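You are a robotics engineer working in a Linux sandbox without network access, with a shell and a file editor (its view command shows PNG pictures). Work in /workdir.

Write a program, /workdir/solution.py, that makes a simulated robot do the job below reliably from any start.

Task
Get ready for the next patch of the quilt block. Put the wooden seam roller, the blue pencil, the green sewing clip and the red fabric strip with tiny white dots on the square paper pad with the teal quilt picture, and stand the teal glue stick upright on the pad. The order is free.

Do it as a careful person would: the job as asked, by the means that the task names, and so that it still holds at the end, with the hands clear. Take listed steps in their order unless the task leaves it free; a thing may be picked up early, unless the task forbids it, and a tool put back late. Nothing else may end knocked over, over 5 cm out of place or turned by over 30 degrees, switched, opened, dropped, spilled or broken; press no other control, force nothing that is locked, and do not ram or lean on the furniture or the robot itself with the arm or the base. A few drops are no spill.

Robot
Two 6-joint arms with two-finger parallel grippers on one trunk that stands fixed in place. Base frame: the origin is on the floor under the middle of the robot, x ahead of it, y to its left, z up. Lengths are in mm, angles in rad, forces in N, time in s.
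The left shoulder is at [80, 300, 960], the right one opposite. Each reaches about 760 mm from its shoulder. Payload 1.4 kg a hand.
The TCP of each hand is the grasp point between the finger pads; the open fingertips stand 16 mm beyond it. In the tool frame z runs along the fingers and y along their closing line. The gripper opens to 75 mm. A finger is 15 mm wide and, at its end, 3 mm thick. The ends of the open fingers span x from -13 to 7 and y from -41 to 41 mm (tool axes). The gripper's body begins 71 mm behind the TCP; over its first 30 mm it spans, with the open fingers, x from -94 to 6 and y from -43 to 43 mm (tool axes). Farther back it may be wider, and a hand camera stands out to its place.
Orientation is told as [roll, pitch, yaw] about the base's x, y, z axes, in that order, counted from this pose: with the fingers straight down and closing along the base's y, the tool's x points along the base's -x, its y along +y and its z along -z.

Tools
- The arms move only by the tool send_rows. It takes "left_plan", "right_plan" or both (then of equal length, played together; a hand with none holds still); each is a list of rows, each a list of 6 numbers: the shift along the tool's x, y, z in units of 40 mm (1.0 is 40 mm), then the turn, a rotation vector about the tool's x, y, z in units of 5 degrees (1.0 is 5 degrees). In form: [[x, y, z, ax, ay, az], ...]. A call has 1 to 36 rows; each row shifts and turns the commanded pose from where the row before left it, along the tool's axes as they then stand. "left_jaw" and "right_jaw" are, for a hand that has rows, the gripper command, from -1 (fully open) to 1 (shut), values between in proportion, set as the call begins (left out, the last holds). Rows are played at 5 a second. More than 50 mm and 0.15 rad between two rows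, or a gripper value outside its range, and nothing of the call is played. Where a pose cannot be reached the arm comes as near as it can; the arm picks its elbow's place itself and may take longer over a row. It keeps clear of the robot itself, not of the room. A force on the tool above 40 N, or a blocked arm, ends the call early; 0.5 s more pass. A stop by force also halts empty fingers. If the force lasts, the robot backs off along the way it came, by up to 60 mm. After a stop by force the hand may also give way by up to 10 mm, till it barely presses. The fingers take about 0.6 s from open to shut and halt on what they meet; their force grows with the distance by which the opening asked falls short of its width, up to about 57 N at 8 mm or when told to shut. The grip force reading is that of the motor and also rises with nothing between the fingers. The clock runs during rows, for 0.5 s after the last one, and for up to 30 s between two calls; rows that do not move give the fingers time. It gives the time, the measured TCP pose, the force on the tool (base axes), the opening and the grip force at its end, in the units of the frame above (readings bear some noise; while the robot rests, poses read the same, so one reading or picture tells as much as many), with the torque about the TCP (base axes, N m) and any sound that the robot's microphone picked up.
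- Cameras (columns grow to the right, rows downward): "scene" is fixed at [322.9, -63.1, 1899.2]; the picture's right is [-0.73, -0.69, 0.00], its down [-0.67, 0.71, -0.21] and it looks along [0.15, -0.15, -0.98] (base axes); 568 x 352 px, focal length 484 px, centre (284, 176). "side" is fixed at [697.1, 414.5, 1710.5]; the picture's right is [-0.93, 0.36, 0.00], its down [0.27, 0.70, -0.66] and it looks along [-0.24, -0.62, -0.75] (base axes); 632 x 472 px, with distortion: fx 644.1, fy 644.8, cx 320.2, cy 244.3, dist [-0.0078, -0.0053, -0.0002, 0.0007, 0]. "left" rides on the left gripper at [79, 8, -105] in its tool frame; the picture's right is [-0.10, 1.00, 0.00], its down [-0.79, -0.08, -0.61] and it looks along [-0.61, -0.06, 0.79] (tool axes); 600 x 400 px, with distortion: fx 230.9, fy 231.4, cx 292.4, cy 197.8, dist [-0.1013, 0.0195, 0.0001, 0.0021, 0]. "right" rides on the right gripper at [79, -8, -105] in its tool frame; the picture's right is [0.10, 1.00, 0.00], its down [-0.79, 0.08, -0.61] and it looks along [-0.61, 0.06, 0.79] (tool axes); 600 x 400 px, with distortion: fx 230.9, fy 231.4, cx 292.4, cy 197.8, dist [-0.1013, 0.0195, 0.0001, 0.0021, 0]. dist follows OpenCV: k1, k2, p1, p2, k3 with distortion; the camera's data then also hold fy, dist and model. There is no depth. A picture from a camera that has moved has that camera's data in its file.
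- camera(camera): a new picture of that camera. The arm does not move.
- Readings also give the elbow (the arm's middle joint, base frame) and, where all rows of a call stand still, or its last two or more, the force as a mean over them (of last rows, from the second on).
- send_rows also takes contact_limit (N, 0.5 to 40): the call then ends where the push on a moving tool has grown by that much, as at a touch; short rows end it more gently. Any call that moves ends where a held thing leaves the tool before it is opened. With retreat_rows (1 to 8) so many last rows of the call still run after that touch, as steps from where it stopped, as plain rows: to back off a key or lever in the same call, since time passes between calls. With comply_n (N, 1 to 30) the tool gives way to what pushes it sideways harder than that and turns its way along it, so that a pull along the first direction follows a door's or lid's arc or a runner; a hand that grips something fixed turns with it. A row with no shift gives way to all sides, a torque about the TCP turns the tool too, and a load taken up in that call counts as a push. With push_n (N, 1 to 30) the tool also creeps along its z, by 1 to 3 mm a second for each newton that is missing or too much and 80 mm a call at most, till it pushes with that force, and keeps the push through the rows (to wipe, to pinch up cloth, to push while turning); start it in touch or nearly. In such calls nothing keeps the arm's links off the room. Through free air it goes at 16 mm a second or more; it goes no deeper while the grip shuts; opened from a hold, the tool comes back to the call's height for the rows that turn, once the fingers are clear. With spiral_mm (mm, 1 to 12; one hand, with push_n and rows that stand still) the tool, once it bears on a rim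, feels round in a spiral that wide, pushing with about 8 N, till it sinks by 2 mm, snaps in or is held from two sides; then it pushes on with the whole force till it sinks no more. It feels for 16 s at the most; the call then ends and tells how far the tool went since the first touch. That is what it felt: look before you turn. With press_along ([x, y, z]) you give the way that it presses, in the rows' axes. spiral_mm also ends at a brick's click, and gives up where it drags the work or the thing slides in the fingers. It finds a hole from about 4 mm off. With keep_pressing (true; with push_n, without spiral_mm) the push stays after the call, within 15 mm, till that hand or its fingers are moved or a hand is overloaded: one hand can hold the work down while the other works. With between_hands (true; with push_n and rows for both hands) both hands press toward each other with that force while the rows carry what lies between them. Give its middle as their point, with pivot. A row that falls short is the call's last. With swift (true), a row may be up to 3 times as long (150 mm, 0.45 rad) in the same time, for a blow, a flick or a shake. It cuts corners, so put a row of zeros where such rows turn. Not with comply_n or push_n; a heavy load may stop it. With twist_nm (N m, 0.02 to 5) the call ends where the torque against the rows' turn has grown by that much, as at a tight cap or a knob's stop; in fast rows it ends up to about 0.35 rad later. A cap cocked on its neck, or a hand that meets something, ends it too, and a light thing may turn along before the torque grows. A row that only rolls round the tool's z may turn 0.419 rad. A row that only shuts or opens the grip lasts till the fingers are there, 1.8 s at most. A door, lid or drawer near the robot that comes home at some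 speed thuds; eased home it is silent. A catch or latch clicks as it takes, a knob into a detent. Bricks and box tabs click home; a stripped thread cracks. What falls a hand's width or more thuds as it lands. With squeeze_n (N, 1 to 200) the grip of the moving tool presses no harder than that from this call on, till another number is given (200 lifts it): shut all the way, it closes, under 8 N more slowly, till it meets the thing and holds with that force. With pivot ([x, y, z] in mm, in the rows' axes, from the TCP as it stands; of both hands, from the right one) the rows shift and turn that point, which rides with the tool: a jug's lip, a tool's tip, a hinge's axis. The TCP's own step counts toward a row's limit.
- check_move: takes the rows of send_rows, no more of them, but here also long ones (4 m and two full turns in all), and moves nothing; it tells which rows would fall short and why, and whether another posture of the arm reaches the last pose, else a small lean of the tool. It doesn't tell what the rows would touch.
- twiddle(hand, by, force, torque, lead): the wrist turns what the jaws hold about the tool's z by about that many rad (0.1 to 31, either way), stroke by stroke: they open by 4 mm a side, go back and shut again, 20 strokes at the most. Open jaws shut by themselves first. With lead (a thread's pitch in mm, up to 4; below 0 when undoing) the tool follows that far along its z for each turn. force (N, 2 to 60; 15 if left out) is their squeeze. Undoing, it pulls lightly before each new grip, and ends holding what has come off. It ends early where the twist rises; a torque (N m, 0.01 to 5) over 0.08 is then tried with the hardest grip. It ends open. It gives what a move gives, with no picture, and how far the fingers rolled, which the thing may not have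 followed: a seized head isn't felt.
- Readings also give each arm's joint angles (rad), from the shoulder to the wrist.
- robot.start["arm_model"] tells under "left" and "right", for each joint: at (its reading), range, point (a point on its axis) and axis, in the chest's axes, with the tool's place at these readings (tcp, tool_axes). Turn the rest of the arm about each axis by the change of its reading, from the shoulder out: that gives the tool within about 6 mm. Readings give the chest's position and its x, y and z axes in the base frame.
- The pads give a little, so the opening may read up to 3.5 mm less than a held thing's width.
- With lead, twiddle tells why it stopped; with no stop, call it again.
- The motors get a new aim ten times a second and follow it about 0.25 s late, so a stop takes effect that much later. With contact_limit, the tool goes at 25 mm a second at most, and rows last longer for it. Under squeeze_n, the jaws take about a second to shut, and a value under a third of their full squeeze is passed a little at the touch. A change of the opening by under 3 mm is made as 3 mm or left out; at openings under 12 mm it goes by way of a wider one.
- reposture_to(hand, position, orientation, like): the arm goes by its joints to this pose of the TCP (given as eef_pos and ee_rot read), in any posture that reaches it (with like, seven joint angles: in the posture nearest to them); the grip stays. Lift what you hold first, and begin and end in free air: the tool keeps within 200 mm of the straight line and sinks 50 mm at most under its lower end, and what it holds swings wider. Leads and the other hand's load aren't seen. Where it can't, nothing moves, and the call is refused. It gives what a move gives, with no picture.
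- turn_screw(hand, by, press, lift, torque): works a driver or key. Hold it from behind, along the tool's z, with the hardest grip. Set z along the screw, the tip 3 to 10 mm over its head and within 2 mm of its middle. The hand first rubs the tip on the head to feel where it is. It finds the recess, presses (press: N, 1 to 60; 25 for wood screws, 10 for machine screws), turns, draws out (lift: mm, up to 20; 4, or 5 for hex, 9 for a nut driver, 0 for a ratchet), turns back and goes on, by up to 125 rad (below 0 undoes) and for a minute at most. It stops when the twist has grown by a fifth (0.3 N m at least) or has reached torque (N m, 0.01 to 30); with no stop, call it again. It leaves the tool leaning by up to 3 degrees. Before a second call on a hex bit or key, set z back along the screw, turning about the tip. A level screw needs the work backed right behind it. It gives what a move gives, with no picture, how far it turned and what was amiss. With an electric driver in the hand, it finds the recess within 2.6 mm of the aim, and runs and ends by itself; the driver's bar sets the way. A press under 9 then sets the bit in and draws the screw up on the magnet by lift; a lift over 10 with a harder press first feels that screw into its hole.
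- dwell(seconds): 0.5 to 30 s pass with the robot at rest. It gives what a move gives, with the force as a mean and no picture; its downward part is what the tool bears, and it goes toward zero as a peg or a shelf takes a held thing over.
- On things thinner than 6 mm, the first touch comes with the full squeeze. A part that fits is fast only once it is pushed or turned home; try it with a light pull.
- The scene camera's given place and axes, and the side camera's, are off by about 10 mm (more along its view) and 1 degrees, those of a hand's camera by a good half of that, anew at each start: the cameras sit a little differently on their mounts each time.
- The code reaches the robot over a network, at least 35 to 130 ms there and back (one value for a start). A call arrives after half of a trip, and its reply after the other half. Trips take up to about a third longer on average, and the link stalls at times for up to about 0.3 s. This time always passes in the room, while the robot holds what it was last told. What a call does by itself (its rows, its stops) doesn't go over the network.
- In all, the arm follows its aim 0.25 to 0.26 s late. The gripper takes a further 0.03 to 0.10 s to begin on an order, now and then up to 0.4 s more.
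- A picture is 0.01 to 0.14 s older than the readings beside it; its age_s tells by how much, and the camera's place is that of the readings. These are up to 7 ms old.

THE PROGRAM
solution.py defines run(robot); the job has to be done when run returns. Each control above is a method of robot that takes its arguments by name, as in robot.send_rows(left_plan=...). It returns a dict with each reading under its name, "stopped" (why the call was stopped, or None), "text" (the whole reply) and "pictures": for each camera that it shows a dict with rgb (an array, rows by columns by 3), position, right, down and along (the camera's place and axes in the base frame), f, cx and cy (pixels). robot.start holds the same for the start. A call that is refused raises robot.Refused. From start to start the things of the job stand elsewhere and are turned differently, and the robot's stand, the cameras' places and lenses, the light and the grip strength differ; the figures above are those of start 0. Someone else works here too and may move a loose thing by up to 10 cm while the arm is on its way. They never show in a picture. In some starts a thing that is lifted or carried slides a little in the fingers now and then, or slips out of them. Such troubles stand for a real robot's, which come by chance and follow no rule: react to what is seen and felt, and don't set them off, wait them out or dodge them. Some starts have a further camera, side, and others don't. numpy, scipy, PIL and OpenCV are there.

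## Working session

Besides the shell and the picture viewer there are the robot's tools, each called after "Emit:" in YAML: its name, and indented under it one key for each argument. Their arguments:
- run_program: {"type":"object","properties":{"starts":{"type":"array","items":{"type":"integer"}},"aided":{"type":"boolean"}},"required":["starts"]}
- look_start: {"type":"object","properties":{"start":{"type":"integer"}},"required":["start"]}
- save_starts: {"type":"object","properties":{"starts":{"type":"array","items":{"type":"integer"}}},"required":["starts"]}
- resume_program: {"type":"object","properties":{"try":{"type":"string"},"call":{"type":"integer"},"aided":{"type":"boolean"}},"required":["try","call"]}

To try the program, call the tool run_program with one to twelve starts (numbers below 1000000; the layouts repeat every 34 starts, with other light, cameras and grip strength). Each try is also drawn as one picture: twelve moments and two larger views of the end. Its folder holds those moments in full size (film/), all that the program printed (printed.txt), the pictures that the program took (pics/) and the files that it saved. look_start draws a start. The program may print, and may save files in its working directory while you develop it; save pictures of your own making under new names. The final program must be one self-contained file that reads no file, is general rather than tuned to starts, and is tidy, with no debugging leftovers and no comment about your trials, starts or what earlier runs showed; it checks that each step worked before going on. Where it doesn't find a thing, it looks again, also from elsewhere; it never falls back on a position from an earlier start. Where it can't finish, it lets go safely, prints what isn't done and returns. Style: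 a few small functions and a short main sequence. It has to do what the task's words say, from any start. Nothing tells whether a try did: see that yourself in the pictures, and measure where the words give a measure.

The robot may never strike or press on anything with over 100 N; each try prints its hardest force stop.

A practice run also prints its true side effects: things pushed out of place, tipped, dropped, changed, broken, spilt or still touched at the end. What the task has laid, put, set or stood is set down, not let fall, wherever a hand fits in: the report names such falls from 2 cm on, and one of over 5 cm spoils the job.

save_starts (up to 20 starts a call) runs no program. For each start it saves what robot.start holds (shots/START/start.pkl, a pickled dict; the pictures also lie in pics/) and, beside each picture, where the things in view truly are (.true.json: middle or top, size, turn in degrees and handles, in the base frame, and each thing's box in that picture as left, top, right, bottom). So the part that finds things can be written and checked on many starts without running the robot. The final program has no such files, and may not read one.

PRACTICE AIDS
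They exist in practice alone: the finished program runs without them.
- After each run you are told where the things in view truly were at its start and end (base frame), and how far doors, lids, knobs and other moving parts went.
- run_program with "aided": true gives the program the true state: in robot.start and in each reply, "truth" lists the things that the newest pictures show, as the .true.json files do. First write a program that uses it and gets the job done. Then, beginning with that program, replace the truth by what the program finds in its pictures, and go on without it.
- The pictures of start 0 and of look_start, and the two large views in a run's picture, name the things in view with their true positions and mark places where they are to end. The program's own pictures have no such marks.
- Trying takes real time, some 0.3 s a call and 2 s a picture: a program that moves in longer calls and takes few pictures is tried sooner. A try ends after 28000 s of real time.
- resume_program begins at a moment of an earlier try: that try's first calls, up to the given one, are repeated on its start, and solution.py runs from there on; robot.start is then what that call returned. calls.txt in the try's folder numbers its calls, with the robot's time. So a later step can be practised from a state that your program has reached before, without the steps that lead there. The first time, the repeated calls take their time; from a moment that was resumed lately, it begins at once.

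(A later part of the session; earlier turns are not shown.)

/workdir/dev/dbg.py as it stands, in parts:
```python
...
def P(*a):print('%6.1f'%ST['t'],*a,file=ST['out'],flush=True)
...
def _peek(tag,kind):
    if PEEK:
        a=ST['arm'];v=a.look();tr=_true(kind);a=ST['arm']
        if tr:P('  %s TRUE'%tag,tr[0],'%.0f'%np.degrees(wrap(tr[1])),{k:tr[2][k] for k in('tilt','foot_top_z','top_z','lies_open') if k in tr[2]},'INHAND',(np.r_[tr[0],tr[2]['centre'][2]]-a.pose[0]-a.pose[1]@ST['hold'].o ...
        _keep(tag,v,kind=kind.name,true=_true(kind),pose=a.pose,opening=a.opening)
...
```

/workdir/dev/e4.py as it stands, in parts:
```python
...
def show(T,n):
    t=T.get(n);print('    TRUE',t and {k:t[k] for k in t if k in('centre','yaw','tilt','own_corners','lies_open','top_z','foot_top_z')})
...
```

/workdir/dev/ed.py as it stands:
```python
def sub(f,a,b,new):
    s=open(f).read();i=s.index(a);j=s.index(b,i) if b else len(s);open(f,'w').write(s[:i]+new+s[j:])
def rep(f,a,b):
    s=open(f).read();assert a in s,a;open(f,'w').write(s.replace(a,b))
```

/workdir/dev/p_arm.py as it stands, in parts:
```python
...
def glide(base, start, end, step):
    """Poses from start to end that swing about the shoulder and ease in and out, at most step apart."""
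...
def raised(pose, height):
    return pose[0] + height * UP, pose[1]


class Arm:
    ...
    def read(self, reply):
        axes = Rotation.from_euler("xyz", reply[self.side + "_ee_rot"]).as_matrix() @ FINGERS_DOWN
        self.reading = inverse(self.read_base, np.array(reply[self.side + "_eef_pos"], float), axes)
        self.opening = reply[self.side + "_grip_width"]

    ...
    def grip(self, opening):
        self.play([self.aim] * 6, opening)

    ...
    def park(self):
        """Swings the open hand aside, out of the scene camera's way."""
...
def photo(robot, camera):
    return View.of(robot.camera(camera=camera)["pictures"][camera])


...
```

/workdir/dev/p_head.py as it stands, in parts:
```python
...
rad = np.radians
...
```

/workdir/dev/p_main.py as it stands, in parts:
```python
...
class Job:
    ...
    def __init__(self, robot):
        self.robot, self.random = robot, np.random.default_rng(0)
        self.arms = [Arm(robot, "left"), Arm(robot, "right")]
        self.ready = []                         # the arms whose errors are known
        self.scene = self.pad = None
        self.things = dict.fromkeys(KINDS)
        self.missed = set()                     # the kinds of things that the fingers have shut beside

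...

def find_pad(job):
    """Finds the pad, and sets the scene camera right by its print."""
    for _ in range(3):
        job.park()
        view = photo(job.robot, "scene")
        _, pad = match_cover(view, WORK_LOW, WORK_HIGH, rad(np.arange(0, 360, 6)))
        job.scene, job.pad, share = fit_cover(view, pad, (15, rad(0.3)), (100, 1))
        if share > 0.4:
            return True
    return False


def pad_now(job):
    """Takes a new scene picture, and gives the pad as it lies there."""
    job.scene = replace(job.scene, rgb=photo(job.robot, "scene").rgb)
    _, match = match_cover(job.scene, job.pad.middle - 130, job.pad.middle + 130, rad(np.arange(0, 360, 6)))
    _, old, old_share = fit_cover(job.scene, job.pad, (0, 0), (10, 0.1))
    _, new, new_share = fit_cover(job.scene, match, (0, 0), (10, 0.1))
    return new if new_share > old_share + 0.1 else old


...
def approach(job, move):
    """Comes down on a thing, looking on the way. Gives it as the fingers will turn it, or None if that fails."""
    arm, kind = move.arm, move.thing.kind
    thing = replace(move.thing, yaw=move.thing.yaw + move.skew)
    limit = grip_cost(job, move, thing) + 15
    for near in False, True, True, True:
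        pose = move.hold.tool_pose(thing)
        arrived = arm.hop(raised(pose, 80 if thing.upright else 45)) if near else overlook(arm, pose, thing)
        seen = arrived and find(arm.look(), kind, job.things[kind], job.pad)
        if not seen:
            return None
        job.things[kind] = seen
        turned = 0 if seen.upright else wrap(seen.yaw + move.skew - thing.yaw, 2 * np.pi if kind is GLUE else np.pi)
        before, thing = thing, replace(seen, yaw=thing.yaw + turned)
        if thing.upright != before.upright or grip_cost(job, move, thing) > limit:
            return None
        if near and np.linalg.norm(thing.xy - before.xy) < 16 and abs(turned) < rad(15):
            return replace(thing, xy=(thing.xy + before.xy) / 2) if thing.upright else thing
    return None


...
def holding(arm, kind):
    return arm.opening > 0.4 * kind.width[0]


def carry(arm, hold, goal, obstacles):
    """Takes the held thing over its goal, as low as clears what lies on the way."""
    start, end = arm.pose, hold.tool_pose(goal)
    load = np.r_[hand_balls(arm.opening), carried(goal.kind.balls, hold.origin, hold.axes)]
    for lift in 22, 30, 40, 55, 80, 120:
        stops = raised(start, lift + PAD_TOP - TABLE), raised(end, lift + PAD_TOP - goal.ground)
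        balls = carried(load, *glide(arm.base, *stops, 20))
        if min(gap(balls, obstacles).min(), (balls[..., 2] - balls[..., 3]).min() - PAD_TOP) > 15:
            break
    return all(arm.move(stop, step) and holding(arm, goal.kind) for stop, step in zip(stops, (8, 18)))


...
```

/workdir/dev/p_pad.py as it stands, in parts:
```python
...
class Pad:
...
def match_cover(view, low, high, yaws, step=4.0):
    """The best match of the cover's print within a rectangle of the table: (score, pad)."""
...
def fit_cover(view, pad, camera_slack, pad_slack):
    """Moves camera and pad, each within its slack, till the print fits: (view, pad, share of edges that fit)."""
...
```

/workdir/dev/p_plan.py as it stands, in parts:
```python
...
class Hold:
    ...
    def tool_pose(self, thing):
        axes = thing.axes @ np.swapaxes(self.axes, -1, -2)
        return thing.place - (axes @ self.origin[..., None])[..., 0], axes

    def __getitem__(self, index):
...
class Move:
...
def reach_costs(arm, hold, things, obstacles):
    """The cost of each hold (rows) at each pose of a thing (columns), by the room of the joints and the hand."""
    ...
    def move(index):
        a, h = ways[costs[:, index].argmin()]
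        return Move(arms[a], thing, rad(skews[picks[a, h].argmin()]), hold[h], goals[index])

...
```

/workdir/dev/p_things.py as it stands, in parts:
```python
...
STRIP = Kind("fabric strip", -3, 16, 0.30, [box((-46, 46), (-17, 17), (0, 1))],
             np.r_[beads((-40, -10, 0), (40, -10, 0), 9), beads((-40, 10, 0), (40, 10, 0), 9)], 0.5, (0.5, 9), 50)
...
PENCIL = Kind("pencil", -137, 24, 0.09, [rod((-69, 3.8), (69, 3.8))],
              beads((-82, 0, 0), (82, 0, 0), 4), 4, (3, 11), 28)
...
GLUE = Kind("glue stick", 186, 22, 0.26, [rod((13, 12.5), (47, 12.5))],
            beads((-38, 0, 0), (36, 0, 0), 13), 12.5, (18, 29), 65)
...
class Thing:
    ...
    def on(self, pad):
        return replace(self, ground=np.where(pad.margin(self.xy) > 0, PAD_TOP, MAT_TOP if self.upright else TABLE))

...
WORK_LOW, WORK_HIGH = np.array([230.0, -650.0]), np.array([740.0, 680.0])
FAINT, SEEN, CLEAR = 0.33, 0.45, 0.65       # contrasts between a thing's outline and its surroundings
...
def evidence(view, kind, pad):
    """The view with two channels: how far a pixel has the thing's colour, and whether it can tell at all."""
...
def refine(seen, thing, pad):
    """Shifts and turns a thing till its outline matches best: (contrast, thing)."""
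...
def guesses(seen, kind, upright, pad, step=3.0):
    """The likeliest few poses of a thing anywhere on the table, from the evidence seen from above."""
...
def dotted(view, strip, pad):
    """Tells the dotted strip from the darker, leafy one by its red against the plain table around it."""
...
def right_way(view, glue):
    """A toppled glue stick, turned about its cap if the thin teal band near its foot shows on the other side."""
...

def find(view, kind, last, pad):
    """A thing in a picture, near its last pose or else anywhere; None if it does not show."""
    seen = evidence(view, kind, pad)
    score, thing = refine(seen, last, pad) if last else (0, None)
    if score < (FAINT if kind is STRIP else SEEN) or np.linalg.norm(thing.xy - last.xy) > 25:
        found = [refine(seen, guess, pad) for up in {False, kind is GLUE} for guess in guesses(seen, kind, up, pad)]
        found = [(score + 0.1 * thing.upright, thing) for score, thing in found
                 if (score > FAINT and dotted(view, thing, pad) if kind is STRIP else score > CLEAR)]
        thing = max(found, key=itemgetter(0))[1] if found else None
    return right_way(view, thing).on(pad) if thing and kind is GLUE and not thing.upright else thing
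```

```bash
cd /workdir/dev; python3 - <<'E'
from ed import *
sub('p_things.py','def find(view',None,'''def best_anywhere(view, seen, kind, pad):
    """The best match for a thing on the whole table, or None if no match is good enough."""
    found = [refine(seen, guess, pad) for up in {False, kind is GLUE} for guess in guesses(seen, kind, up, pad)]
    found = [(score + 0.1 * thing.upright, thing) for score, thing in found
             if (score > FAINT and dotted(view, thing, pad) if kind is STRIP else score > CLEAR)]
    return max(found, key=itemgetter(0))[1] if found else None


def find(view, kind, last, pad):
    """A thing in a picture, near its last pose or else anywhere; None if it does not show."""
    seen = evidence(view, kind, pad)
    score, thing = refine(seen, last, pad) if last else (0, None)
    if score < (FAINT if kind is STRIP else SEEN) or np.linalg.norm(thing.xy - last.xy) > 25:
        thing = best_anywhere(view, seen, kind, pad)
    return right_way(view, thing).on(pad) if thing and kind is GLUE and not thing.upright else thing
''')
rep('p_main.py','''            return replace(thing, xy=(thing.xy + before.xy) / 2) if thing.upright else thing
''','''            return thing
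''')
rep('p_main.py','for lift in 22, 30, 40, 55, 80, 120:','for lift in range(22, 125, 5):')
sub('p_main.py','def find_pad','def pad_now','''def find_pad(job):
    """Finds the pad with one of the fixed cameras. That camera is set right by the print, and serves from then on."""
    for camera in [name for name in ("scene", "side") if name in job.robot.start["pictures"]] * 3:
        job.park()
        view = photo(job.robot, camera)
        _, pad = match_cover(view, WORK_LOW, WORK_HIGH, rad(np.arange(0, 360, 6)))
        view, pad, share = fit_cover(view, pad, (15, rad(0.3)), (100, 1))
        if share > 0.4:
            job.camera, job.scene, job.pad = camera, view, pad
            return True
    return False


''')
rep('p_main.py','photo(job.robot, "scene").rgb','photo(job.robot, job.camera).rgb')
rep('p_main.py','self.scene = self.pad = None','self.camera = self.scene = self.pad = None')
E
cat > build.sh <<'E'
cd /workdir/dev; python3 - "$@" <<'P'
import sys
parts='p_head.py p_view.py p_pad.py p_kin.py p_things.py p_arm.py p_plan.py p_main.py'.split()+sys.argv[1:]
open('../solution.py','w').write('\n\n\n'.join(open(p).read().strip('\n') for p in parts)+'\n')
P
python3 -m py_compile ../solution.py; wc -l ../solution.py
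E
sh build.sh; awk 'length>120{print FILENAME": "FNR": "$0}' p_head.py p_view.py p_pad.py p_kin.py p_things.py p_arm.py p_plan.py p_main.py; python3 -m pyflakes ../solution.py 2>&1 | head; python3 - <<'E'
import ast,re
s=open('/workdir/solution.py').read();t=ast.parse(s)
names=set()
for n in ast.walk(t):
    if isinstance(n,(ast.FunctionDef,ast.ClassDef)):names.add(n.name)
for n in t.body:
    if isinstance(n,ast.Assign):
        for x in ast.walk(n.targets[0]):
            if isinstance(x,ast.Name):names.add(x.id)
print([n for n in names if len(re.findall(r'\b'+n+r'\b',s))<2])
print(sorted([(n.end_lineno-n.lineno+1,n.name) for n in ast.walk(t) if isinstance(n,ast.FunctionDef)])[-8:])
E
```

```text
1135 ../solution.py
p_plan.py: 95:     picks = np.array([reach_costs(arm, hold, skewed, obstacles) for arm in arms]) + (not thing.upright) * (skews / 9) ** 2
python3.13: No module named pyflakes
[]
[(16, 'refine'), (17, 'align_cover'), (17, 'edge_misfit'), (17, 'moves_to'), (17, 'plan'), (18, 'pick'), (19, 'approach'), (22, 'fit_errors')]
```

```bash
cd /workdir/dev; python3 - <<'E'
from ed import *
rep('p_plan.py','''    picks = np.array([reach_costs(arm, hold, skewed, obstacles) for arm in arms]) + (not thing.upright) * (skews / 9) ** 2
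''','''    skew_costs = 0 if thing.upright else (skews / 9) ** 2
    picks = np.array([reach_costs(arm, hold, skewed, obstacles) for arm in arms]) + skew_costs
''')
E
cat > f2.py <<'E'
# fault injection: things are let go on the way; the pad's believed place is spoiled; the side camera is forced
_carry2=carry
def _rng():
    if 'rng' not in ST:ST['rng']=np.random.default_rng(int(abs(ST['job'].pad.middle[1])*1000))
    return ST['rng']
def carry(arm,hold,goal,obstacles):
    k=goal.kind
    if not ST.get(('seen',k.name)):
        ST['seen',k.name]=True
        if _rng().random()<.55:
            start,end=arm.pose,hold.tool_pose(goal);s=_rng().uniform(.3,1)
            arm.move(raised(start,35),8)
            p,R=glide(arm.base,raised(start,42),raised(end,35),5);i=int(s*(len(p)-1))
            arm.move((p[i],R[i]),18);arm.grip(min(75,arm.opening+15))
            if k is not GLUE:arm.grip(0)
            else:
                arm.move(raised(arm.pose,50),10);arm.grip(0)
            P('DROPPED',k.name,'at %.2f'%s,p[i],'w',arm.opening);ST['hold']=hold;_peek('dropped',k)
            if not holding(arm,k):return False
    return _carry2(arm,hold,goal,obstacles)
_deliver2=deliver
def deliver(job,arm,thing,hold,goal):
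    if thing.kind is PENCIL and not ST.get('spoiled'):
        ST['spoiled']=True;job.pad=Pad(job.pad.middle+[40,-50],job.pad.yaw+.3);P('SPOILED pad')
    return _deliver2(job,arm,thing,hold,goal)
_cal2=calibrate
def calibrate(arm,pad):
    if arm.side=='right' and not ST.get('spoiled2'):
        ST['spoiled2']=True;job=ST['job'];job.pad=pad=Pad(pad.middle+[-40,50],pad.yaw+.05);P('SPOILED pad in calibration')
    return _cal2(arm,pad)
E
sh build.sh dbg.py f2.py
```

```text
1273 ../solution.py
```

Emit:
run_program:
  starts: [35,36,40,42,43,45,47,51]
  aided: true

```text
start 35: the program ran to its end; ended at 739 s after 326 calls; force stops 0; side effects: none; picture: runs/015_start35/film.png
truly, at the start (base frame, mm): dotted fabric strip middle [539.0, 74.0, 902.0], its own corners [[490.0, 98.0, 900.0], [496.0, 62.0, 900.0], [588.0, 52.0, 900.0], [582.0, 89.0, 900.0]], 100% lying open; foundation paper pad middle [434.0, 230.0, 903.0], turned -163.0 degrees; seam roller middle [483.0, 490.0, 911.0], turned -71.0 degrees; pencil middle [406.0, -46.0, 904.0], turned -107.0 degrees; sewing clip middle [519.0, 3.0, 904.0], turned -75.0 degrees; glue stick middle [610.0, 220.0, 942.0], turned -90.0 degrees; seam roller wheel middle [503.0, 432.0, 915.0], turned to 9.5 degrees (shut 0.0, open 360.0); glue stick cap middle [610.0, 220.0, 982.0], turned -90.0 degrees; green clip jaw middle [519.0, 2.0, 908.0], turned to -0.0 degrees (shut 0.0, open 36.0); wound bobbin middle [628.0, -423.0, 912.0], turned -90.0 degrees; spare bobbin middle [628.0, -387.0, 912.0], turned -90.0 degrees
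truly, at the end (base frame, mm): dotted fabric strip middle [403.0, 220.0, 915.0], its own corners [[355.0, 234.0, 907.0], [365.0, 208.0, 907.0], [446.0, 201.0, 907.0], [443.0, 233.0, 913.0]], 69% lying open; foundation paper pad middle [435.0, 228.0, 903.0], turned -163.0 degrees; seam roller middle [407.0, 280.0, 918.0], turned 17.0 degrees; pencil middle [443.0, -132.0, 904.0], turned -103.0 degrees; sewing clip middle [481.0, 238.0, 911.0], turned 47.0 degrees; glue stick middle [483.0, 187.0, 947.0], turned -80.0 degrees; seam roller wheel middle [466.0, 298.0, 922.0], turned to 9.5 degrees (shut 0.0, open 360.0); iron cord middle [619.0, 715.0, 921.0]; green clip jaw middle [482.0, 239.0, 915.0], turned to -0.0 degrees (shut 0.0, open 36.0); wound bobbin middle [628.0, -423.0, 912.0], turned -90.0 degrees
truly, parts that move: seam roller wheel turns from 0 (shut) to 360 (open) degrees: 9.5 at the start, 9.5 to 9.6 on the way, 9.5 at the end; green clip jaw turns from 0 (shut) to 36 (open) degrees: -0 at the start, -0 to -0 on the way, -0 at the end; iron heat dial turns from 0 (shut) to 210 (open) degrees: 0 at the start, 0 to 0 on the way, 0 at the end; sewing machine power switch turns from -14 (shut) to 14 (open) degrees: 14 at the start, 14 to 14 on the way, 14 at the end; stitch length dial turns from -60 (shut) to 60 (open) degrees: -60 at the start, -60 to -60 on the way, -60 at the end; speed slider slides from 0 (shut) to 40 (open) mm: 0 at the start, 0 to 0 on the way, 0 at the end; iron steam button slides from 0 (shut) to 4 (open) mm: -0 at the start, -0 to -0 on the way, -0 at the end; thread tension dial turns from -90 (shut) to 90 (open) degrees: -0 at the start, -0 to -0 on the way, -0 at the end
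Not on the pad: pencil
sim 739 s, real 419 s

start 36: the program ran to its end; ended at 534 s after 259 calls; force stops 0; side effects: none; picture: runs/015_start36/film.png
truly, at the start (base frame, mm): dotted fabric strip middle [589.0, 124.0, 902.0], its own corners [[540.0, 148.0, 900.0], [546.0, 112.0, 900.0], [638.0, 102.0, 900.0], [632.0, 139.0, 900.0]], 100% lying open; foundation paper pad middle [503.0, 273.0, 903.0], turned -80.0 degrees; seam roller middle [477.0, 435.0, 911.0], turned 169.0 degrees; pencil middle [488.0, 59.0, 904.0], turned -159.0 degrees; sewing clip middle [499.0, 135.0, 904.0], turned 84.0 degrees; glue stick middle [660.0, 270.0, 942.0], turned -90.0 degrees; seam roller wheel middle [417.0, 446.0, 915.0], turned to 9.5 degrees (shut 0.0, open 360.0); green clip jaw middle [499.0, 136.0, 908.0], turned to -0.0 degrees (shut 0.0, open 36.0); glue stick cap middle [660.0, 270.0, 982.0], turned -90.0 degrees; bobbin tray middle [720.0, -355.0, 908.0], turned -90.0 degrees
truly, at the end (base frame, mm): dotted fabric strip middle [550.0, 216.0, 910.0], its own corners [[501.0, 208.0, 907.0], [525.0, 183.0, 907.0], [598.0, 223.0, 907.0], [573.0, 251.0, 907.0]], 89% lying open; foundation paper pad middle [503.0, 274.0, 903.0], turned -80.0 degrees; seam roller middle [469.0, 258.0, 918.0], turned 68.0 degrees; pencil middle [513.0, 259.0, 911.0], turned -124.0 degrees; sewing clip middle [532.0, 332.0, 911.0], turned -125.0 degrees; glue stick middle [438.0, 305.0, 947.0], turned -141.0 degrees; glue stick cap middle [438.0, 305.0, 987.0], turned -141.0 degrees; seam roller wheel middle [492.0, 316.0, 922.0], turned to 11.3 degrees (shut 0.0, open 360.0); green clip jaw middle [531.0, 331.0, 915.0], turned to -0.0 degrees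 (shut 0.0, open 36.0)
truly, parts that move: seam roller wheel turns from 0 (shut) to 360 (open) degrees: 9.5 at the start, 9.2 to 11.4 on the way, 11.3 at the end; green clip jaw turns from 0 (shut) to 36 (open) degrees: -0 at the start, -0 to -0 on the way, -0 at the end; iron heat dial turns from 0 (shut) to 210 (open) degrees: 0 at the start, 0 to 0 on the way, 0 at the end; stitch length dial turns from -60 (shut) to 60 (open) degrees: -60 at the start, -60 to -60 on the way, -60 at the end; speed slider slides from 0 (shut) to 40 (open) mm: 0 at the start, 0 to 0 on the way, 0 at the end; reverse button slides from 0 (shut) to 4 (open) mm: -0 at the start, -0 to -0 on the way, -0 at the end; sew button slides from 0 (shut) to 4 (open) mm: -0 at the start, -0 to -0 on the way, -0 at the end; sewing machine power switch turns from -14 (shut) to 14 (open) degrees: 14 at the start, 14 to 14 on the way, 14 at the end
All five things are on the pad.
sim 534 s, real 292 s

start 40: the program ran to its end; ended at 532 s after 245 calls; force stops 0; side effects: none; picture: runs/015_start40/film.png
truly, at the start (base frame, mm): dotted fabric strip middle [539.0, -26.0, 902.0], its own corners [[490.0, -2.0, 900.0], [496.0, -38.0, 900.0], [588.0, -48.0, 900.0], [582.0, -11.0, 900.0]], 100% lying open; foundation paper pad middle [404.0, 190.0, 903.0], turned 49.0 degrees; seam roller middle [491.0, 430.0, 911.0], turned 175.0 degrees; pencil middle [371.0, -118.0, 904.0], turned 28.0 degrees; sewing clip middle [421.0, -38.0, 904.0], turned 67.0 degrees; glue stick middle [610.0, 120.0, 942.0], turned -90.0 degrees; seam roller wheel middle [429.0, 436.0, 915.0], turned to 9.5 degrees (shut 0.0, open 360.0); glue stick cap middle [610.0, 120.0, 982.0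], turned -90.0 degrees; green clip jaw middle [421.0, -37.0, 908.0], turned to -0.0 degrees (shut 0.0, open 36.0); spare bobbin middle [628.0, -487.0, 912.0], turned -90.0 degrees; wound bobbin middle [628.0, -523.0, 912.0], turned -90.0 degrees; wound bobbin middle [668.0, -487.0, 912.0], turned -90.0 degrees
truly, at the end (base frame, mm): dotted fabric strip middle [416.0, 247.0, 910.0], its own corners [[379.0, 282.0, 907.0], [372.0, 246.0, 907.0], [458.0, 216.0, 907.0], [458.0, 254.0, 907.0]], 100% lying open; foundation paper pad middle [404.0, 190.0, 903.0], turned 49.0 degrees; seam roller middle [451.0, 170.0, 918.0], turned -138.0 degrees; pencil middle [351.0, 146.0, 911.0], turned -46.0 degrees; sewing clip middle [377.0, 190.0, 911.0], turned 121.0 degrees; glue stick middle [340.0, 209.0, 947.0], turned -36.0 degrees; glue stick cap middle [340.0, 209.0, 987.0], turned -36.0 degrees; iron cord middle [619.0, 615.0, 921.0]; wound bobbin middle [628.0, -523.0, 912.0], turned -90.0 degrees; green clip jaw middle [377.0, 191.0, 915.0], turned to -0.0 degrees (shut 0.0, open 36.0); spare bobbin middle [628.0, -487.0, 912.0], turned -90.0 degrees
truly, parts that move: seam roller wheel turns from 0 (shut) to 360 (open) degrees: 9.5 at the start, 8.8 to 23.7 on the way, 23.7 at the end; green clip jaw turns from 0 (shut) to 36 (open) degrees: -0 at the start, -0 to -0 on the way, -0 at the end; iron heat dial turns from 0 (shut) to 210 (open) degrees: 0 at the start, 0 to 0 on the way, 0 at the end; sewing machine power switch turns from -14 (shut) to 14 (open) degrees: 14 at the start, 14 to 14 on the way, 14 at the end; speed slider slides from 0 (shut) to 40 (open) mm: 0 at the start, 0 to 0 on the way, 0 at the end; iron steam button slides from 0 (shut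) to 4 (open) mm: -0 at the start, -0 to -0 on the way, -0 at the end; iron spray button slides from 0 (shut) to 4 (open) mm: -0 at the start, -0 to -0 on the way, -0 at the end; thread tension dial turns from -90 (shut) to 90 (open) degrees: -0 at the start, -0 to -0 on the way, -0 at the end
All five things are on the pad.
sim 532 s, real 301 s

start 42: the program ran to its end; ended at 518 s after 235 calls; force stops 0; side effects: clip tipped; picture: runs/015_start42/film.png
truly, at the start (base frame, mm): dotted fabric strip middle [539.0, -226.0, 902.0], its own corners [[490.0, -202.0, 900.0], [496.0, -238.0, 900.0], [588.0, -248.0, 900.0], [582.0, -211.0, 900.0]], 100% lying open; foundation paper pad middle [452.0, -59.0, 903.0], turned -91.0 degrees; seam roller middle [440.0, 122.0, 911.0], turned -54.0 degrees; pencil middle [517.0, -388.0, 904.0], turned -126.0 degrees; sewing clip middle [330.0, -242.0, 904.0], turned 175.0 degrees; glue stick middle [610.0, -80.0, 942.0], turned -90.0 degrees; green clip jaw middle [329.0, -242.0, 908.0], turned to -0.0 degrees (shut 0.0, open 36.0); seam roller wheel middle [476.0, 71.0, 915.0], turned to 9.5 degrees (shut 0.0, open 360.0); iron cord middle [619.0, 415.0, 921.0]
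truly, at the end (base frame, mm): dotted fabric strip middle [483.0, -9.0, 909.0], its own corners [[432.0, -6.0, 907.0], [448.0, -35.0, 907.0], [534.0, -12.0, 907.0], [516.0, 20.0, 907.0]], 100% lying open; foundation paper pad middle [451.0, -51.0, 903.0], turned -91.0 degrees; seam roller middle [467.0, -90.0, 918.0], turned 7.0 degrees; pencil middle [455.0, -66.0, 911.0], turned -167.0 degrees; sewing clip middle [404.0, -42.0, 913.0], turned -162.0 degrees; glue stick middle [412.0, -8.0, 947.0], turned -87.0 degrees; iron cord middle [619.0, 415.0, 921.0]; spare bobbin middle [628.0, -687.0, 912.0], turned -90.0 degrees
truly, parts that move: green clip jaw turns from 0 (shut) to 36 (open) degrees: -0 at the start, -0 to 11 on the way, -0 at the end; seam roller wheel turns from 0 (shut) to 360 (open) degrees: 9.5 at the start, 6.4 to 11.5 on the way, 8.2 at the end; iron heat dial turns from 0 (shut) to 210 (open) degrees: 0 at the start, 0 to 0 on the way, 0 at the end; iron steam button slides from 0 (shut) to 4 (open) mm: -0 at the start, -0 to -0 on the way, -0 at the end; thread tension dial turns from -90 (shut) to 90 (open) degrees: -0 at the start, -0 to -0 on the way, -0 at the end; thread take-up lever turns from 0 (shut) to 48 (open) degrees: 0.2 at the start, 0.2 to 0.2 on the way, 0.2 at the end; bobbin cover slides from 0 (shut) to 45 (open) mm: 0 at the start, 0 to 0 on the way, 0 at the end; sewing machine power switch turns from -14 (shut) to 14 (open) degrees: 14 at the start, 14 to 14 on the way, 14 at the end
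All five things are on the pad.
sim 518 s, real 286 s

start 43: the program ran to its end; ended at 478 s after 230 calls; force stops 0; side effects: pencil was let fall 4 cm into its place; picture: runs/015_start43/film.png
truly, at the start (base frame, mm): dotted fabric strip middle [539.0, -26.0, 902.0], its own corners [[490.0, -2.0, 900.0], [496.0, -38.0, 900.0], [588.0, -48.0, 900.0], [582.0, -11.0, 900.0]], 100% lying open; foundation paper pad middle [430.0, 134.0, 903.0], turned 3.0 degrees; seam roller middle [448.0, 350.0, 911.0], turned -99.0 degrees; pencil middle [381.0, -56.0, 904.0], turned 169.0 degrees; sewing clip middle [413.0, -151.0, 904.0], turned -168.0 degrees; glue stick middle [610.0, 120.0, 942.0], turned -90.0 degrees; seam roller wheel middle [437.0, 288.0, 915.0], turned to 9.5 degrees (shut 0.0, open 360.0); glue stick cap middle [610.0, 120.0, 982.0], turned -90.0 degrees; green clip jaw middle [412.0, -151.0, 908.0], turned to -0.0 degrees (shut 0.0, open 36.0); wound bobbin middle [668.0, -487.0, 912.0], turned -90.0 degrees
truly, at the end (base frame, mm): dotted fabric strip middle [399.0, 195.0, 913.0], its own corners [[349.0, 195.0, 907.0], [365.0, 170.0, 907.0], [450.0, 200.0, 910.0], [430.0, 220.0, 907.0]], 74% lying open; foundation paper pad middle [432.0, 129.0, 903.0], turned 3.0 degrees; seam roller middle [411.0, 126.0, 918.0], turned -115.0 degrees; pencil middle [453.0, 122.0, 911.0], turned -116.0 degrees; sewing clip middle [372.0, 117.0, 911.0], turned -86.0 degrees; glue stick middle [475.0, 114.0, 947.0], turned -67.0 degrees; iron cord middle [619.0, 615.0, 921.0]; wound bobbin middle [628.0, -523.0, 912.0], turned -90.0 degrees; spare bobbin middle [628.0, -487.0, 912.0], turned -90.0 degrees; spare bobbin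 middle [668.0, -523.0, 912.0], turned -90.0 degrees
truly, parts that move: seam roller wheel turns from 0 (shut) to 360 (open) degrees: 9.5 at the start, 8.8 to 23.1 on the way, 20.5 at the end; green clip jaw turns from 0 (shut) to 36 (open) degrees: -0 at the start, -0 to -0 on the way, -0 at the end; iron heat dial turns from 0 (shut) to 210 (open) degrees: 0 at the start, 0 to 0 on the way, 0 at the end; sewing machine power switch turns from -14 (shut) to 14 (open) degrees: 14 at the start, 14 to 14 on the way, 14 at the end; speed slider slides from 0 (shut) to 40 (open) mm: 0 at the start, 0 to 0 on the way, 0 at the end; stitch length dial turns from -60 (shut) to 60 (open) degrees: -60 at the start, -60 to -60 on the way, -60 at the end; sew button slides from 0 (shut) to 4 (open) mm: -0 at the start, -0 to -0 on the way, -0 at the end; reverse button slides from 0 (shut) to 4 (open) mm: -0 at the start, -0 to -0 on the way, -0 at the end
All five things are on the pad.
sim 478 s, real 267 s

start 45: the program ran to its end; ended at 478 s after 220 calls; force stops 0; side effects: sewing clip was let fall 3 cm into its place; picture: runs/015_start45/film.png
truly, at the start (base frame, mm): dotted fabric strip middle [539.0, -176.0, 902.0], its own corners [[490.0, -152.0, 900.0], [496.0, -188.0, 900.0], [588.0, -198.0, 900.0], [582.0, -161.0, 900.0]], 100% lying open; foundation paper pad middle [465.0, -7.0, 903.0], turned -94.0 degrees; seam roller middle [454.0, 197.0, 911.0], turned 116.0 degrees; pencil middle [488.0, -328.0, 904.0], turned -94.0 degrees; sewing clip middle [381.0, -289.0, 904.0], turned 172.0 degrees; glue stick middle [610.0, -30.0, 942.0], turned -90.0 degrees; seam roller wheel middle [427.0, 252.0, 915.0], turned to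 9.5 degrees (shut 0.0, open 360.0); green clip jaw middle [380.0, -289.0, 908.0], turned to -0.0 degrees (shut 0.0, open 36.0); iron cord middle [619.0, 465.0, 921.0]; spare bobbin middle [628.0, -637.0, 912.0], turned -90.0 degrees
truly, at the end (base frame, mm): dotted fabric strip middle [494.0, -74.0, 908.0], its own corners [[443.0, -54.0, 907.0], [452.0, -91.0, 907.0], [544.0, -93.0, 907.0], [535.0, -56.0, 907.0]], 100% lying open; foundation paper pad middle [468.0, -9.0, 903.0], turned -94.0 degrees; seam roller middle [475.0, 43.0, 918.0], turned -170.0 degrees; pencil middle [470.0, -13.0, 911.0], turned -149.0 degrees; sewing clip middle [462.0, -85.0, 911.0], turned -172.0 degrees; glue stick middle [518.0, -26.0, 947.0], turned -28.0 degrees; spare bobbin middle [628.0, -637.0, 912.0], turned -90.0 degrees; wound bobbin middle [628.0, -673.0, 912.0], turned -90.0 degrees; iron cord middle [619.0, 465.0, 921.0]
truly, parts that move: seam roller wheel turns from 0 (shut) to 360 (open) degrees: 9.5 at the start, 9.1 to 9.5 on the way, 9.2 at the end; green clip jaw turns from 0 (shut) to 36 (open) degrees: -0 at the start, -0 to -0 on the way, -0 at the end; iron heat dial turns from 0 (shut) to 210 (open) degrees: 0 at the start, 0 to 0 on the way, 0 at the end; thread tension dial turns from -90 (shut) to 90 (open) degrees: -0 at the start, -0 to -0 on the way, -0 at the end; presser foot lever turns from 0 (shut) to 50 (open) degrees: 49.4 at the start, 49.4 to 49.4 on the way, 49.4 at the end; bobbin cover slides from 0 (shut) to 45 (open) mm: 0 at the start, 0 to 0 on the way, 0 at the end; presser foot slides from 0 (shut) to 9 (open) mm: 8.9 at the start, 8.9 to 8.9 on the way, 8.9 at the end; sewing machine power switch turns from -14 (shut) to 14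 (open) degrees: 14 at the start, 14 to 14 on the way, 14 at the end
All five things are on the pad.
sim 478 s, real 264 s

start 47: the program ran to its end; ended at 436 s after 189 calls; force stops 0; side effects: none; picture: runs/015_start47/film.png
truly, at the start (base frame, mm): dotted fabric strip middle [539.0, -26.0, 902.0], its own corners [[490.0, -2.0, 900.0], [496.0, -38.0, 900.0], [588.0, -48.0, 900.0], [582.0, -11.0, 900.0]], 100% lying open; foundation paper pad middle [403.0, 135.0, 903.0], turned -5.0 degrees; seam roller middle [488.0, 381.0, 911.0], turned -60.0 degrees; pencil middle [363.0, -149.0, 904.0], turned -111.0 degrees; sewing clip middle [386.0, -36.0, 904.0], turned 149.0 degrees; glue stick middle [610.0, 120.0, 942.0], turned -90.0 degrees; seam roller wheel middle [519.0, 327.0, 915.0], turned to 9.5 degrees (shut 0.0, open 360.0); glue stick cap middle [610.0, 120.0, 982.0], turned -90.0 degrees; green clip jaw middle [385.0, -35.0, 908.0], turned to -0.0 degrees (shut 0.0, open 36.0); spare bobbin middle [628.0, -487.0, 912.0], turned -90.0 degrees; wound bobbin middle [628.0, -523.0, 912.0], turned -90.0 degrees; wound bobbin middle [668.0, -487.0, 912.0], turned -90.0 degrees; spare bobbin middle [668.0, -523.0, 912.0], turned -90.0 degrees
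truly, at the end (base frame, mm): dotted fabric strip middle [398.0, 103.0, 911.0], its own corners [[360.0, 66.0, 907.0], [392.0, 60.0, 907.0], [434.0, 140.0, 907.0], [400.0, 145.0, 907.0]], 89% lying open; foundation paper pad middle [403.0, 135.0, 903.0], turned -5.0 degrees; seam roller middle [352.0, 147.0, 918.0], turned 87.0 degrees; pencil middle [468.0, 114.0, 911.0], turned -110.0 degrees; sewing clip middle [412.0, 179.0, 911.0], turned -141.0 degrees; glue stick middle [450.0, 157.0, 947.0], turned -135.0 degrees; wound bobbin middle [628.0, -523.0, 912.0], turned -90.0 degrees; iron cord middle [619.0, 615.0, 921.0]; seam roller wheel middle [355.0, 209.0, 922.0], turned to -225.0 degrees (shut 0.0, open 360.0); spare bobbin middle [628.0, -487.0, 912.0], turned -90.0 degrees; spare bobbin middle [668.0, -523.0, 912.0], turned -90.0 degrees; wound bobbin middle [668.0, -487.0, 912.0], turned -90.0 degrees; bobbin tray middle [670.0, -505.0, 908.0], turned -90.0 degrees
truly, parts that move: seam roller wheel turns from 0 (shut) to 360 (open) degrees: 9.5 at the start, -225 to 9.5 on the way, -225 at the end; green clip jaw turns from 0 (shut) to 36 (open) degrees: -0 at the start, -0 to -0 on the way, -0 at the end; iron heat dial turns from 0 (shut) to 210 (open) degrees: 0 at the start, 0 to 0 on the way, 0 at the end; stitch length dial turns from -60 (shut) to 60 (open) degrees: -60 at the start, -60 to -60 on the way, -60 at the end; sew button slides from 0 (shut) to 4 (open) mm: -0 at the start, -0 to -0 on the way, -0 at the end; reverse button slides from 0 (shut) to 4 (open) mm: -0 at the start, -0 to -0 on the way, -0 at the end; thread tension dial turns from -90 (shut) to 90 (open) degrees: -0 at the start, -0 to -0 on the way, -0 at the end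; bobbin cover slides from 0 (shut) to 45 (open) mm: 0 at the start, 0 to 0 on the way, 0 at the end
All five things are on the pad.
sim 435 s, real 234 s

start 51: the program ran to its end; ended at 374 s after 171 calls; force stops 0; side effects: pencil was let fall 2 cm into its place; sewing clip was let fall 2 cm into its place; picture: runs/015_start51/film.png
truly, at the start (base frame, mm): dotted fabric strip middle [589.0, -276.0, 902.0], its own corners [[540.0, -252.0, 900.0], [546.0, -288.0, 900.0], [638.0, -298.0, 900.0], [632.0, -261.0, 900.0]], 100% lying open; foundation paper pad middle [453.0, -125.0, 903.0], turned -82.0 degrees; seam roller middle [445.0, 42.0, 911.0], turned 151.0 degrees; pencil middle [480.0, -380.0, 904.0], turned -177.0 degrees; sewing clip middle [535.0, -332.0, 904.0], turned 177.0 degrees; glue stick middle [660.0, -130.0, 942.0], turned -90.0 degrees; green clip jaw middle [534.0, -332.0, 908.0], turned to -0.0 degrees (shut 0.0, open 36.0); seam roller wheel middle [391.0, 73.0, 915.0], turned to 9.5 degrees (shut 0.0, open 360.0); iron cord middle [669.0, 365.0, 921.0]; glue stick cap middle [660.0, -130.0, 982.0], turned -90.0 degrees; pale dotted fabric strip middle [733.0, -267.0, 903.0], its own corners [[680.0, -233.0, 903.0], [678.0, -270.0, 903.0], [787.0, -298.0, 903.0], [788.0, -261.0, 903.0]], 100% lying open; pale flowered fabric strip middle [735.0, -271.0, 904.0], its own corners [[678.0, -244.0, 904.0], [681.0, -281.0, 903.0], [792.0, -295.0, 903.0], [789.0, -258.0, 903.0]], 100% lying open; dark striped fabric strip middle [733.0, -351.0, 903.0], its own corners [[666.0, -317.0, 903.0], [665.0, -354.0, 903.0], [800.0, -382.0, 904.0], [801.0, -345.0, 904.0]], 100% lying open; plain fabric strip middle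 [736.0, -275.0, 905.0], its own corners [[678.0, -251.0, 907.0], [682.0, -286.0, 903.0], [794.0, -298.0, 903.0], [790.0, -261.0, 904.0]], 100% lying open; dark leafy fabric strip middle [734.0, -356.0, 905.0], its own corners [[668.0, -321.0, 904.0], [666.0, -357.0, 903.0], [800.0, -388.0, 903.0], [802.0, -352.0, 905.0]], 100% lying open; seam allowance ruler middle [723.0, -445.0, 904.0], turned -4.0 degrees
truly, at the end (base frame, mm): dotted fabric strip middle [479.0, -76.0, 911.0], its own corners [[428.0, -89.0, 907.0], [452.0, -110.0, 907.0], [529.0, -64.0, 907.0], [504.0, -41.0, 908.0]], 95% lying open; foundation paper pad middle [453.0, -125.0, 903.0], turned -82.0 degrees; seam roller middle [397.0, -130.0, 918.0], turned 98.0 degrees; pencil middle [468.0, -193.0, 911.0], turned -169.0 degrees; sewing clip middle [467.0, -157.0, 911.0], turned -176.0 degrees; glue stick middle [511.0, -119.0, 947.0], turned -75.0 degrees
truly, parts that move: green clip jaw turns from 0 (shut) to 36 (open) degrees: -0 at the start, -0 to -0 on the way, -0 at the end; seam roller wheel turns from 0 (shut) to 360 (open) degrees: 9.5 at the start, -2.6 to 9.5 on the way, -2.6 at the end; iron heat dial turns from 0 (shut) to 210 (open) degrees: 0 at the start, 0 to 0 on the way, 0 at the end; thread tension dial turns from -90 (shut) to 90 (open) degrees: -0 at the start, -0 to -0 on the way, -0 at the end; presser foot lever turns from 0 (shut) to 50 (open) degrees: 49.4 at the start, 49.4 to 49.4 on the way, 49.4 at the end; bobbin cover slides from 0 (shut) to 45 (open) mm: 0 at the start, 0 to 0 on the way, 0 at the end; presser foot slides from 0 (shut) to 9 (open) mm: 8.9 at the start, 8.9 to 8.9 on the way, 8.9 at the end; sewing machine power switch turns from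 -14 (shut) to 14 (open) degrees: 14 at the start, 14 to 14 on the way, 14 at the end
All five things are on the pad.
sim 374 s, real 210 s
```

```bash
cd /workdir/runs; cut -c1-190 015_start35/dbg.txt | sed -n '1,200p' | grep -v 'hand strip' ; echo ======42; sed -n '/PLAN sewing/,/PLAN pencil/p' 015_start42/dbg.txt | cut -c1-190; grep -c . 015_start42/dbg.txt
```

```text
   7.0 pad [424.  224.8] 196.4698649485472 True
  40.1 cal left ssssss share 0.90 tips 0.1 [ 0.2  0.2 -0.1  0.4 -0.6  0.6] [-11.   -4.    1.5   8.4   0.4   3.8] [ 0.2 -0.5 -0.3]
  48.5 SPOILED pad in calibration
  82.9 cal right ssssss share 0.75 tips 0.2 [ 2.4  0.3  0.3 -0.8 -2.  -0.5] [-35.7  29.3   0.4   1.6   1.5  -5.6] [-0.1  0.4  0. ]
  93.3   PAD now [ 40. -50.] 67
  93.3 PAD MOVED [ 40. -50.] -2.8695927678805937
 123.5 cal right ssssss share 0.68 tips 0.1 [-0.3 -0.2  0.6 -0.9 -1.9 -0.5] [-20.3  -1.7  -0.6   1.3   1.7  -5.7] [-0.1  0.5  0.1]
 133.8 PLAN fabric strip left tilt 30 lean 0 skew 0 [529.   67.2] -> [389.1 247.4] -119 m19
 158.2   touch err [ 6.5 -2.2  3.7] lag [ 3.6 -3.5  9.4] level -0.9 w 32.0
 160.6   pick w 1.6 55.0 [ 9.5  0.  -2.1]
 170.1 DROPPED fabric strip at 0.31 [512.7 117.4 962.6] w 0.0
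 170.1   dropped TRUE [510.9 110. ] 24 {'top_z': 909.0, 'lies_open': 0.95} INHAND [  6.5  -2.1 -33.7]
 183.5 PLAN fabric strip left tilt 25 lean 0 skew 0 [511.1 110.3] -> [392.5 220.2] 166 m12
 203.5   touch err [-0.2  0.2  2. ] lag [-2.2 -1.1  8.9] level -0.8 w 32.0
 205.5   pick w 1.6 55.6 [ 3.9 -0.   0.4]
 212.2   carried True w 1.6 over [-0.5 -0.3 24.5]
 212.2   carried TRUE [392.9 217.1] -3 {'top_z': 950.0, 'lies_open': 0.47} INHAND [ 1.7 -2.5  5.3]
 218.1   touch err [ 0.6  0.  -0.7] lag [ 1.6 -0.5  6.3] level 0.0 w 1.6
 230.1 PLAN sewing clip left tilt 35 lean -0 skew 0 [507.4  -3.7] -> [471.6 239.3] 46 m26
 240.8   find#11 hand clip: [509.5  -7.3]  -73 c0.90 m-170 err [4.8 1.5] 2
 244.4   find#12 hand clip: [509.8  -8.2]  -73 c0.93 m-171 err [5.8 1.5] 2
 249.7   touch err [ 0.5 -0.6  3.7] lag [-2.3 -0.5  0.2] level 0.5 w 31.7
 251.8   pick w 11.1 54.9 [3.1 0.  2.4]
 266.1   carried True w 10.9 over [-2.9 -2.2 18.6]
 266.1   carried TRUE [467.  232.4] 44 {'tilt': 1, 'foot_top_z': [927.0, 936.0]} INHAND [-4.3 -2.2  2.7]
 272.5   touch err [ 0.1  0.5 -1.9] lag [-0.5 -2.   8.9] level -0.5 w 10.9
 280.8   find#14 hand clip: [470.2 236.5]   50 c0.90 m28 err [0.9 0.6] 3
 285.7 PLAN pencil left tilt 15 lean 9 skew 0 [393.1 -55.6] -> [440.7 169.2] -179 m9
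 296.9   find#16 hand pencil: [392.6 -63.8]   72 c0.89 m-245 err [12.5  3.1] 0 <<<<
 300.9   find#17 hand pencil: [ 427.2 -152.9]   77 c0.91 m-344 err [14.   4.3] 1 <<<<
 311.7 PLAN pencil right tilt 45 lean -0 skew 0 [ 425.2 -144.2] -> [442.  164.9] 31 m7
 320.9   find#19 hand pencil: [ 423.3 -143.6]   76 c0.87 m-333 err [ 6.1 -1.9] 0
 325.0   find#20 hand pencil: [ 424.7 -141.9]   76 c0.87 m-332 err [ 4.1 -0.9] 0
 330.8   touch err [ 0.7  0.6 -3.8] lag [ 2.4 -1.9  8.3] level -0.1 w 27.5
 332.7   pick w 5.3 54.8 [-1.4  0.  -4.1]
 332.7 SPOILED pad
 342.2   carried True w 5.3 over [ 0.6 -0.3 27.1]
 342.2   carried TRUE [446.4 166.6] -148 {'tilt': 22, 'foot_top_z': [925.0, 937.0]} INHAND [ 4.3 -0.3 -6.8]
 342.2   PAD now [-39.9  49.9] 99
 351.6   carried True w 5.3 over [ 1.6  0.5 26. ]
 351.6   carried TRUE [ 428.6 -136.2] -105 {'tilt': 21, 'foot_top_z': [923.0, 935.0]} INHAND [ 5.7 -1.  -0.9]
 356.9   touch err [ 1.1  0.1 -0.1] lag [ 1.6 -1.1  8.5] level -0.4 w 5.3
 365.5   find#23 hand pencil: [ 427.6 -144.6]   76 c0.88 m-210 err [ 7.6 -0.3] -1
 372.0   PAD now [-40.  50.] 99
 372.0 PAD MOVED [-40.  50.] -17.202797016624114
 372.0 PLAN pencil left tilt 40 lean 9 skew 0 [ 429.3 -141.9] -> [441.9 164.8] -149 m7
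 383.4   find#25 hand pencil: [ 428.1 -155. ]   76 c0.91 m-345 err [17.6  2.6] -1 <<<<
 392.1 PLAN pencil left tilt 40 lean 9 skew 0 [ 429.3 -141.9] -> [441.9 164.9] -179 m7
 403.5   find#27 hand pencil: [ 428.1 -155. ]   76 c0.90 m-345 err [17.6  2.6] -1 <<<<
 412.1 PLAN pencil left tilt 40 lean 9 skew 0 [ 429.3 -141.9] -> [441.9 164.9] -149 m7
 423.6   find#29 hand pencil: [ 428.1 -155. ]   76 c0.90 m-345 err [17.6  2.6] -1 <<<<
 432.2 PLAN pencil left tilt 40 lean 9 skew 0 [ 429.3 -141.9] -> [441.9 164.9] -179 m7
 443.6   find#31 hand pencil: [ 428.1 -155. ]   76 c0.90 m-345 err [17.6  2.6] -1 <<<<
 452.3 PLAN pencil left tilt 40 lean 9 skew 0 [ 429.3 -141.9] -> [440.7 169.2] -149 m9
 463.7   find#33 hand pencil: [ 429.  -155.2]   76 c0.89 m-346 err [17.6  3.6] -1 <<<<
 472.4 PLAN seam roller left tilt 10 lean 9 skew 0 [477.7 475.6] -> [403.2 280.1] 16 m11
 481.5   find#35 hand roller: [475.2 476.8]  -72 c0.85 m-206 err [-2.9 -2.6] -1
 485.1   find#36 hand roller: [475.2 476.8]  -71 c0.85 m-206 err [-2.9 -2.6] 1
 490.0   touch err [ 0.5 -0.8  4.7] lag [-0.3 -0.4 14.6] level 9.2 w 50.0
 491.9   pick w 24.4 55.0 [1.4 0.  3.1]
 504.1   carried True w 24.4 over [-0.3 -0.5 21.7]
 504.1   carried TRUE [406.  279.9] 16 {'tilt': 3, 'foot_top_z': [926.0, 955.0]} INHAND [ 3.1 -0.5 -0.9]
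 509.0   touch err [-0.2 -0.  -0.3] lag [-2.4 -1.2  1.2] level 8.8 w 24.4
 517.1   find#38 hand roller: [404.4 279.4]   16 c0.85 m12 err [-2.   2.2] -0
 520.8 PAD MOVED [ 1. -3.] 0.039038024155127346
 520.8 PLAN glue stick left tilt 35 lean 0 skew -10 [601. 215.] -> [486.6 188.9] -29 m30
 528.6   find#40 hand stick: [599. 214.]    0 up c0.92 m-85 err [-0.8 -0.9] -0
 531.4   find#41 hand stick: [599. 214.]    0 up c0.92 m-85 err [-0.8 -0.9] -0
 539.4   pick w 22.8 55.3 [ 2.9 -0.   2. ]
 550.0 DROPPED glue stick at 0.52 [539.5 199.  999.4] w 0.0
 550.0   dropped TRUE [594.7 199.2] -90 {'tilt': 90, 'foot_top_z': [902.0, 927.0]} INHAND [  56.9   19.8 -123.9]
 556.8   find#43 hand stick: NONE true (array([594.7, 199.2]), np.float64(270.0), 914.0, 90) <<<<
 562.4   find#-1 scene stick: [605.  200.3]   -1 c0.86 m-122 err [-1.  10.3] 88 <<<<
 562.4 PLAN glue stick left tilt 35 lean 0 skew 0 [605.  200.3] -> [386.    7.4] -92 m-147
 570.5   find#45 hand stick: [624.  199.9]    0 c0.59 m-140 err [-0.4 29.3] 90 <<<<
 574.4   find#46 hand stick: [635.9 201.5]    4 c0.55 m-152 err [-1.9 41.1] -87 <<<<
 583.0   find#-1 scene stick: [605.  200.3]   -1 c0.86 m-122 err [-1.  10.3] 88 <<<<
 583.0 PLAN glue stick left tilt 35 lean 0 skew 0 [605.  200.3] -> [368.6 -59.6] -75 m-208
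 591.1   find#48 hand stick: [624.  199.9]    0 c0.60 m-140 err [-0.4 29.3] 90 <<<<
 595.0   find#49 hand stick: [635.9 201.5]    4 c0.55 m-152 err [-2.  41.1] -87 <<<<
 603.6   find#-1 scene stick: [605.  200.3]   -1 c0.86 m-122 err [-1.  10.3] 88 <<<<
 603.6 PLAN glue stick left tilt 35 lean 0 skew 0 [605.  200.3] -> [ 332.8 -117.1] -85 m-253
 611.8   find#51 hand stick: [625.  199.9]    0 c0.59 m-141 err [-0.4 30.3] 90 <<<<
 615.6   find#52 hand stick: [638.9 201.7]    4 c0.54 m-155 err [-2.1 44.1] -87 <<<<
 624.3   find#-1 scene stick: [605.  200.3]   -1 c0.86 m-122 err [-1.  10.3] 88 <<<<
 624.3 PLAN glue stick left tilt 35 lean 0 skew 0 [605.  200.3] -> [ 369.  -100.6] -81 m-247
 632.4   find#54 hand stick: [607.  199.2]    1 c0.49 m-124 err [ 0.1 12.3] -89 <<<<
 636.1   find#55 hand stick: [613.  202.4]   -1 c0.47 m-130 err [-3.  18.3] 88 <<<<
 642.9   touch err [1.8 0.4 4. ] lag [-0.8 -3.1 16.8] level 0.0 w 65.0
 645.0   pick w 23.9 55.3 [ 4.4 -0.   1.6]
 656.5   carried True w 23.9 over [-0.   0.3 20. ]
 656.5   carried TRUE [364.2 -78.6] -169 {'tilt': 92, 'foot_top_z': [916.0, 946.0]} INHAND [-22.   -0.9  -1.5]
 661.6   touch err [-0.  -0.8  1.9] lag [-1.6 -2.1 -0.9] level 0.3 w 23.9
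 670.4   find#57 hand stick: [ 370.6 -110.5]  -80 c0.61 m-257 err [-3.4 30.9] -89 <<<<
 678.3   find#-1 scene stick: [369.1 -90.7]  -90 c0.83 m-237 err [-5.2 11. ] 81 <<<<
 678.3 PLAN glue stick right tilt -25 lean 0 skew 0 [369.1 -90.7] -> [466.3 178.2] 16 m28
 686.2   find#59 hand stick: [368.1 -94.6]  -91 c0.67 m-240 err [-3.5 14.8] 80 <<<<
 691.3   find#60 hand stick: [365.2 -89.6]  -87 c0.82 m-235 err [-1.5  9.4] 83 <<<<
 695.9   touch err [1.2 0.  2.3] lag [ 2.1 -2.5  9.8] level 0.5 w 65.0
 697.9   pick w 23.8 54.5 [-2.3  0.   1.7]
 714.4   carried True w 23.8 over [-1.  -2.8 15.3]
 714.4   carried TRUE [470.5 178.4] -80 {'tilt': 1, 'foot_top_z': [917.0, 998.0]} INHAND [  6.2   1.4 -13.9]
 721.0   touch err [-0.1  0.3  4.1] lag [-0.5 -2.6 -7.7] level 0.1 w 23.8
 727.8   find#62 hand stick: [476.7 178.2]   16 up c0.90 m25 err [3.8 3.6] -0
======42
 196.4 PLAN sewing clip right tilt 15 lean 0 skew 0 [ 320.2 -229. ] -> [386.1 -31.7] 28 m20
 202.3   find#6 hand clip: [ 317.9 -230.6]  173 c0.89 m-104 err [1.1 2.6] -1
 205.8   find#7 hand clip: [ 316.9 -230.5]  173 c0.92 m-103 err [2.1 2.5] -1
 210.7   touch err [ 0.4 -0.5 -0. ] lag [ 0.3 -2.7  7.9] level -0.0 w 32.2
 212.9   pick w 11.2 57.3 [ 1.2  0.  -0.4]
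 221.3 DROPPED sewing clip at 0.34 [ 349.4 -188.1  959.2] w 0.0
 221.3   dropped TRUE [ 347.8 -189.7] 168 {'tilt': 90, 'foot_top_z': [900.0, 912.0]} INHAND [  4.4   2.2 -40.4]
 228.3   find#9 hand clip: [ 343. -194.]  -16 c0.71 m-68 err [3.8 5.2] -4
 232.8   find#-1 scene clip: NONE true (array([ 347.8, -189.7]), np.float64(528.0), 906.0, 90) <<<<
 232.8 PLAN sewing clip right tilt 15 lean 0 skew 0 [ 343. -194.] -> [390.3 -40.9] 13 m23
 239.1   find#11 hand clip: [ 342.3 -192.7]  -12 c0.64 m-66 err [4.7 4.1] -0
 242.6   find#12 hand clip: [ 341.2 -193.5]  -12 c0.69 m-67 err [5.7 5.1] -0
 248.2   touch err [ 0.7 -0.2  0.2] lag [ 0.6 -2.   8. ] level 0.3 w 32.8
 250.2   pick w 10.0 58.5 [ 1.4  0.  -0.4]
 256.6   carried True w 10.0 over [-0.5 -4.  22.6]
 256.6   carried TRUE [396.2 -42.4] -168 {'tilt': 89, 'foot_top_z': [928.0, 940.0]} INHAND [6.6 1.  0.7]
 262.8   touch err [1.  0.8 1.9] lag [ 0.9 -1.2  5.2] level 0.1 w 10.0
 270.6   find#14 hand clip: [393.1 -35.1]   16 c0.69 m26 err [4.2 2.6] -1
 276.9   PAD now [-1.2  5.9] 7
 276.9 PAD MOVED [-1.2  5.9] -0.5032926199036017
 276.9   find#-1 scene clip: NONE true (array([396.3, -31.4]), np.float64(197.0), 913.0, 90) <<<<
 276.9 PLAN pencil right tilt 30 lean 0 skew 0 [ 501.3 -380.6] -> [ 440.1 -108.6] -2 m9
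88
```

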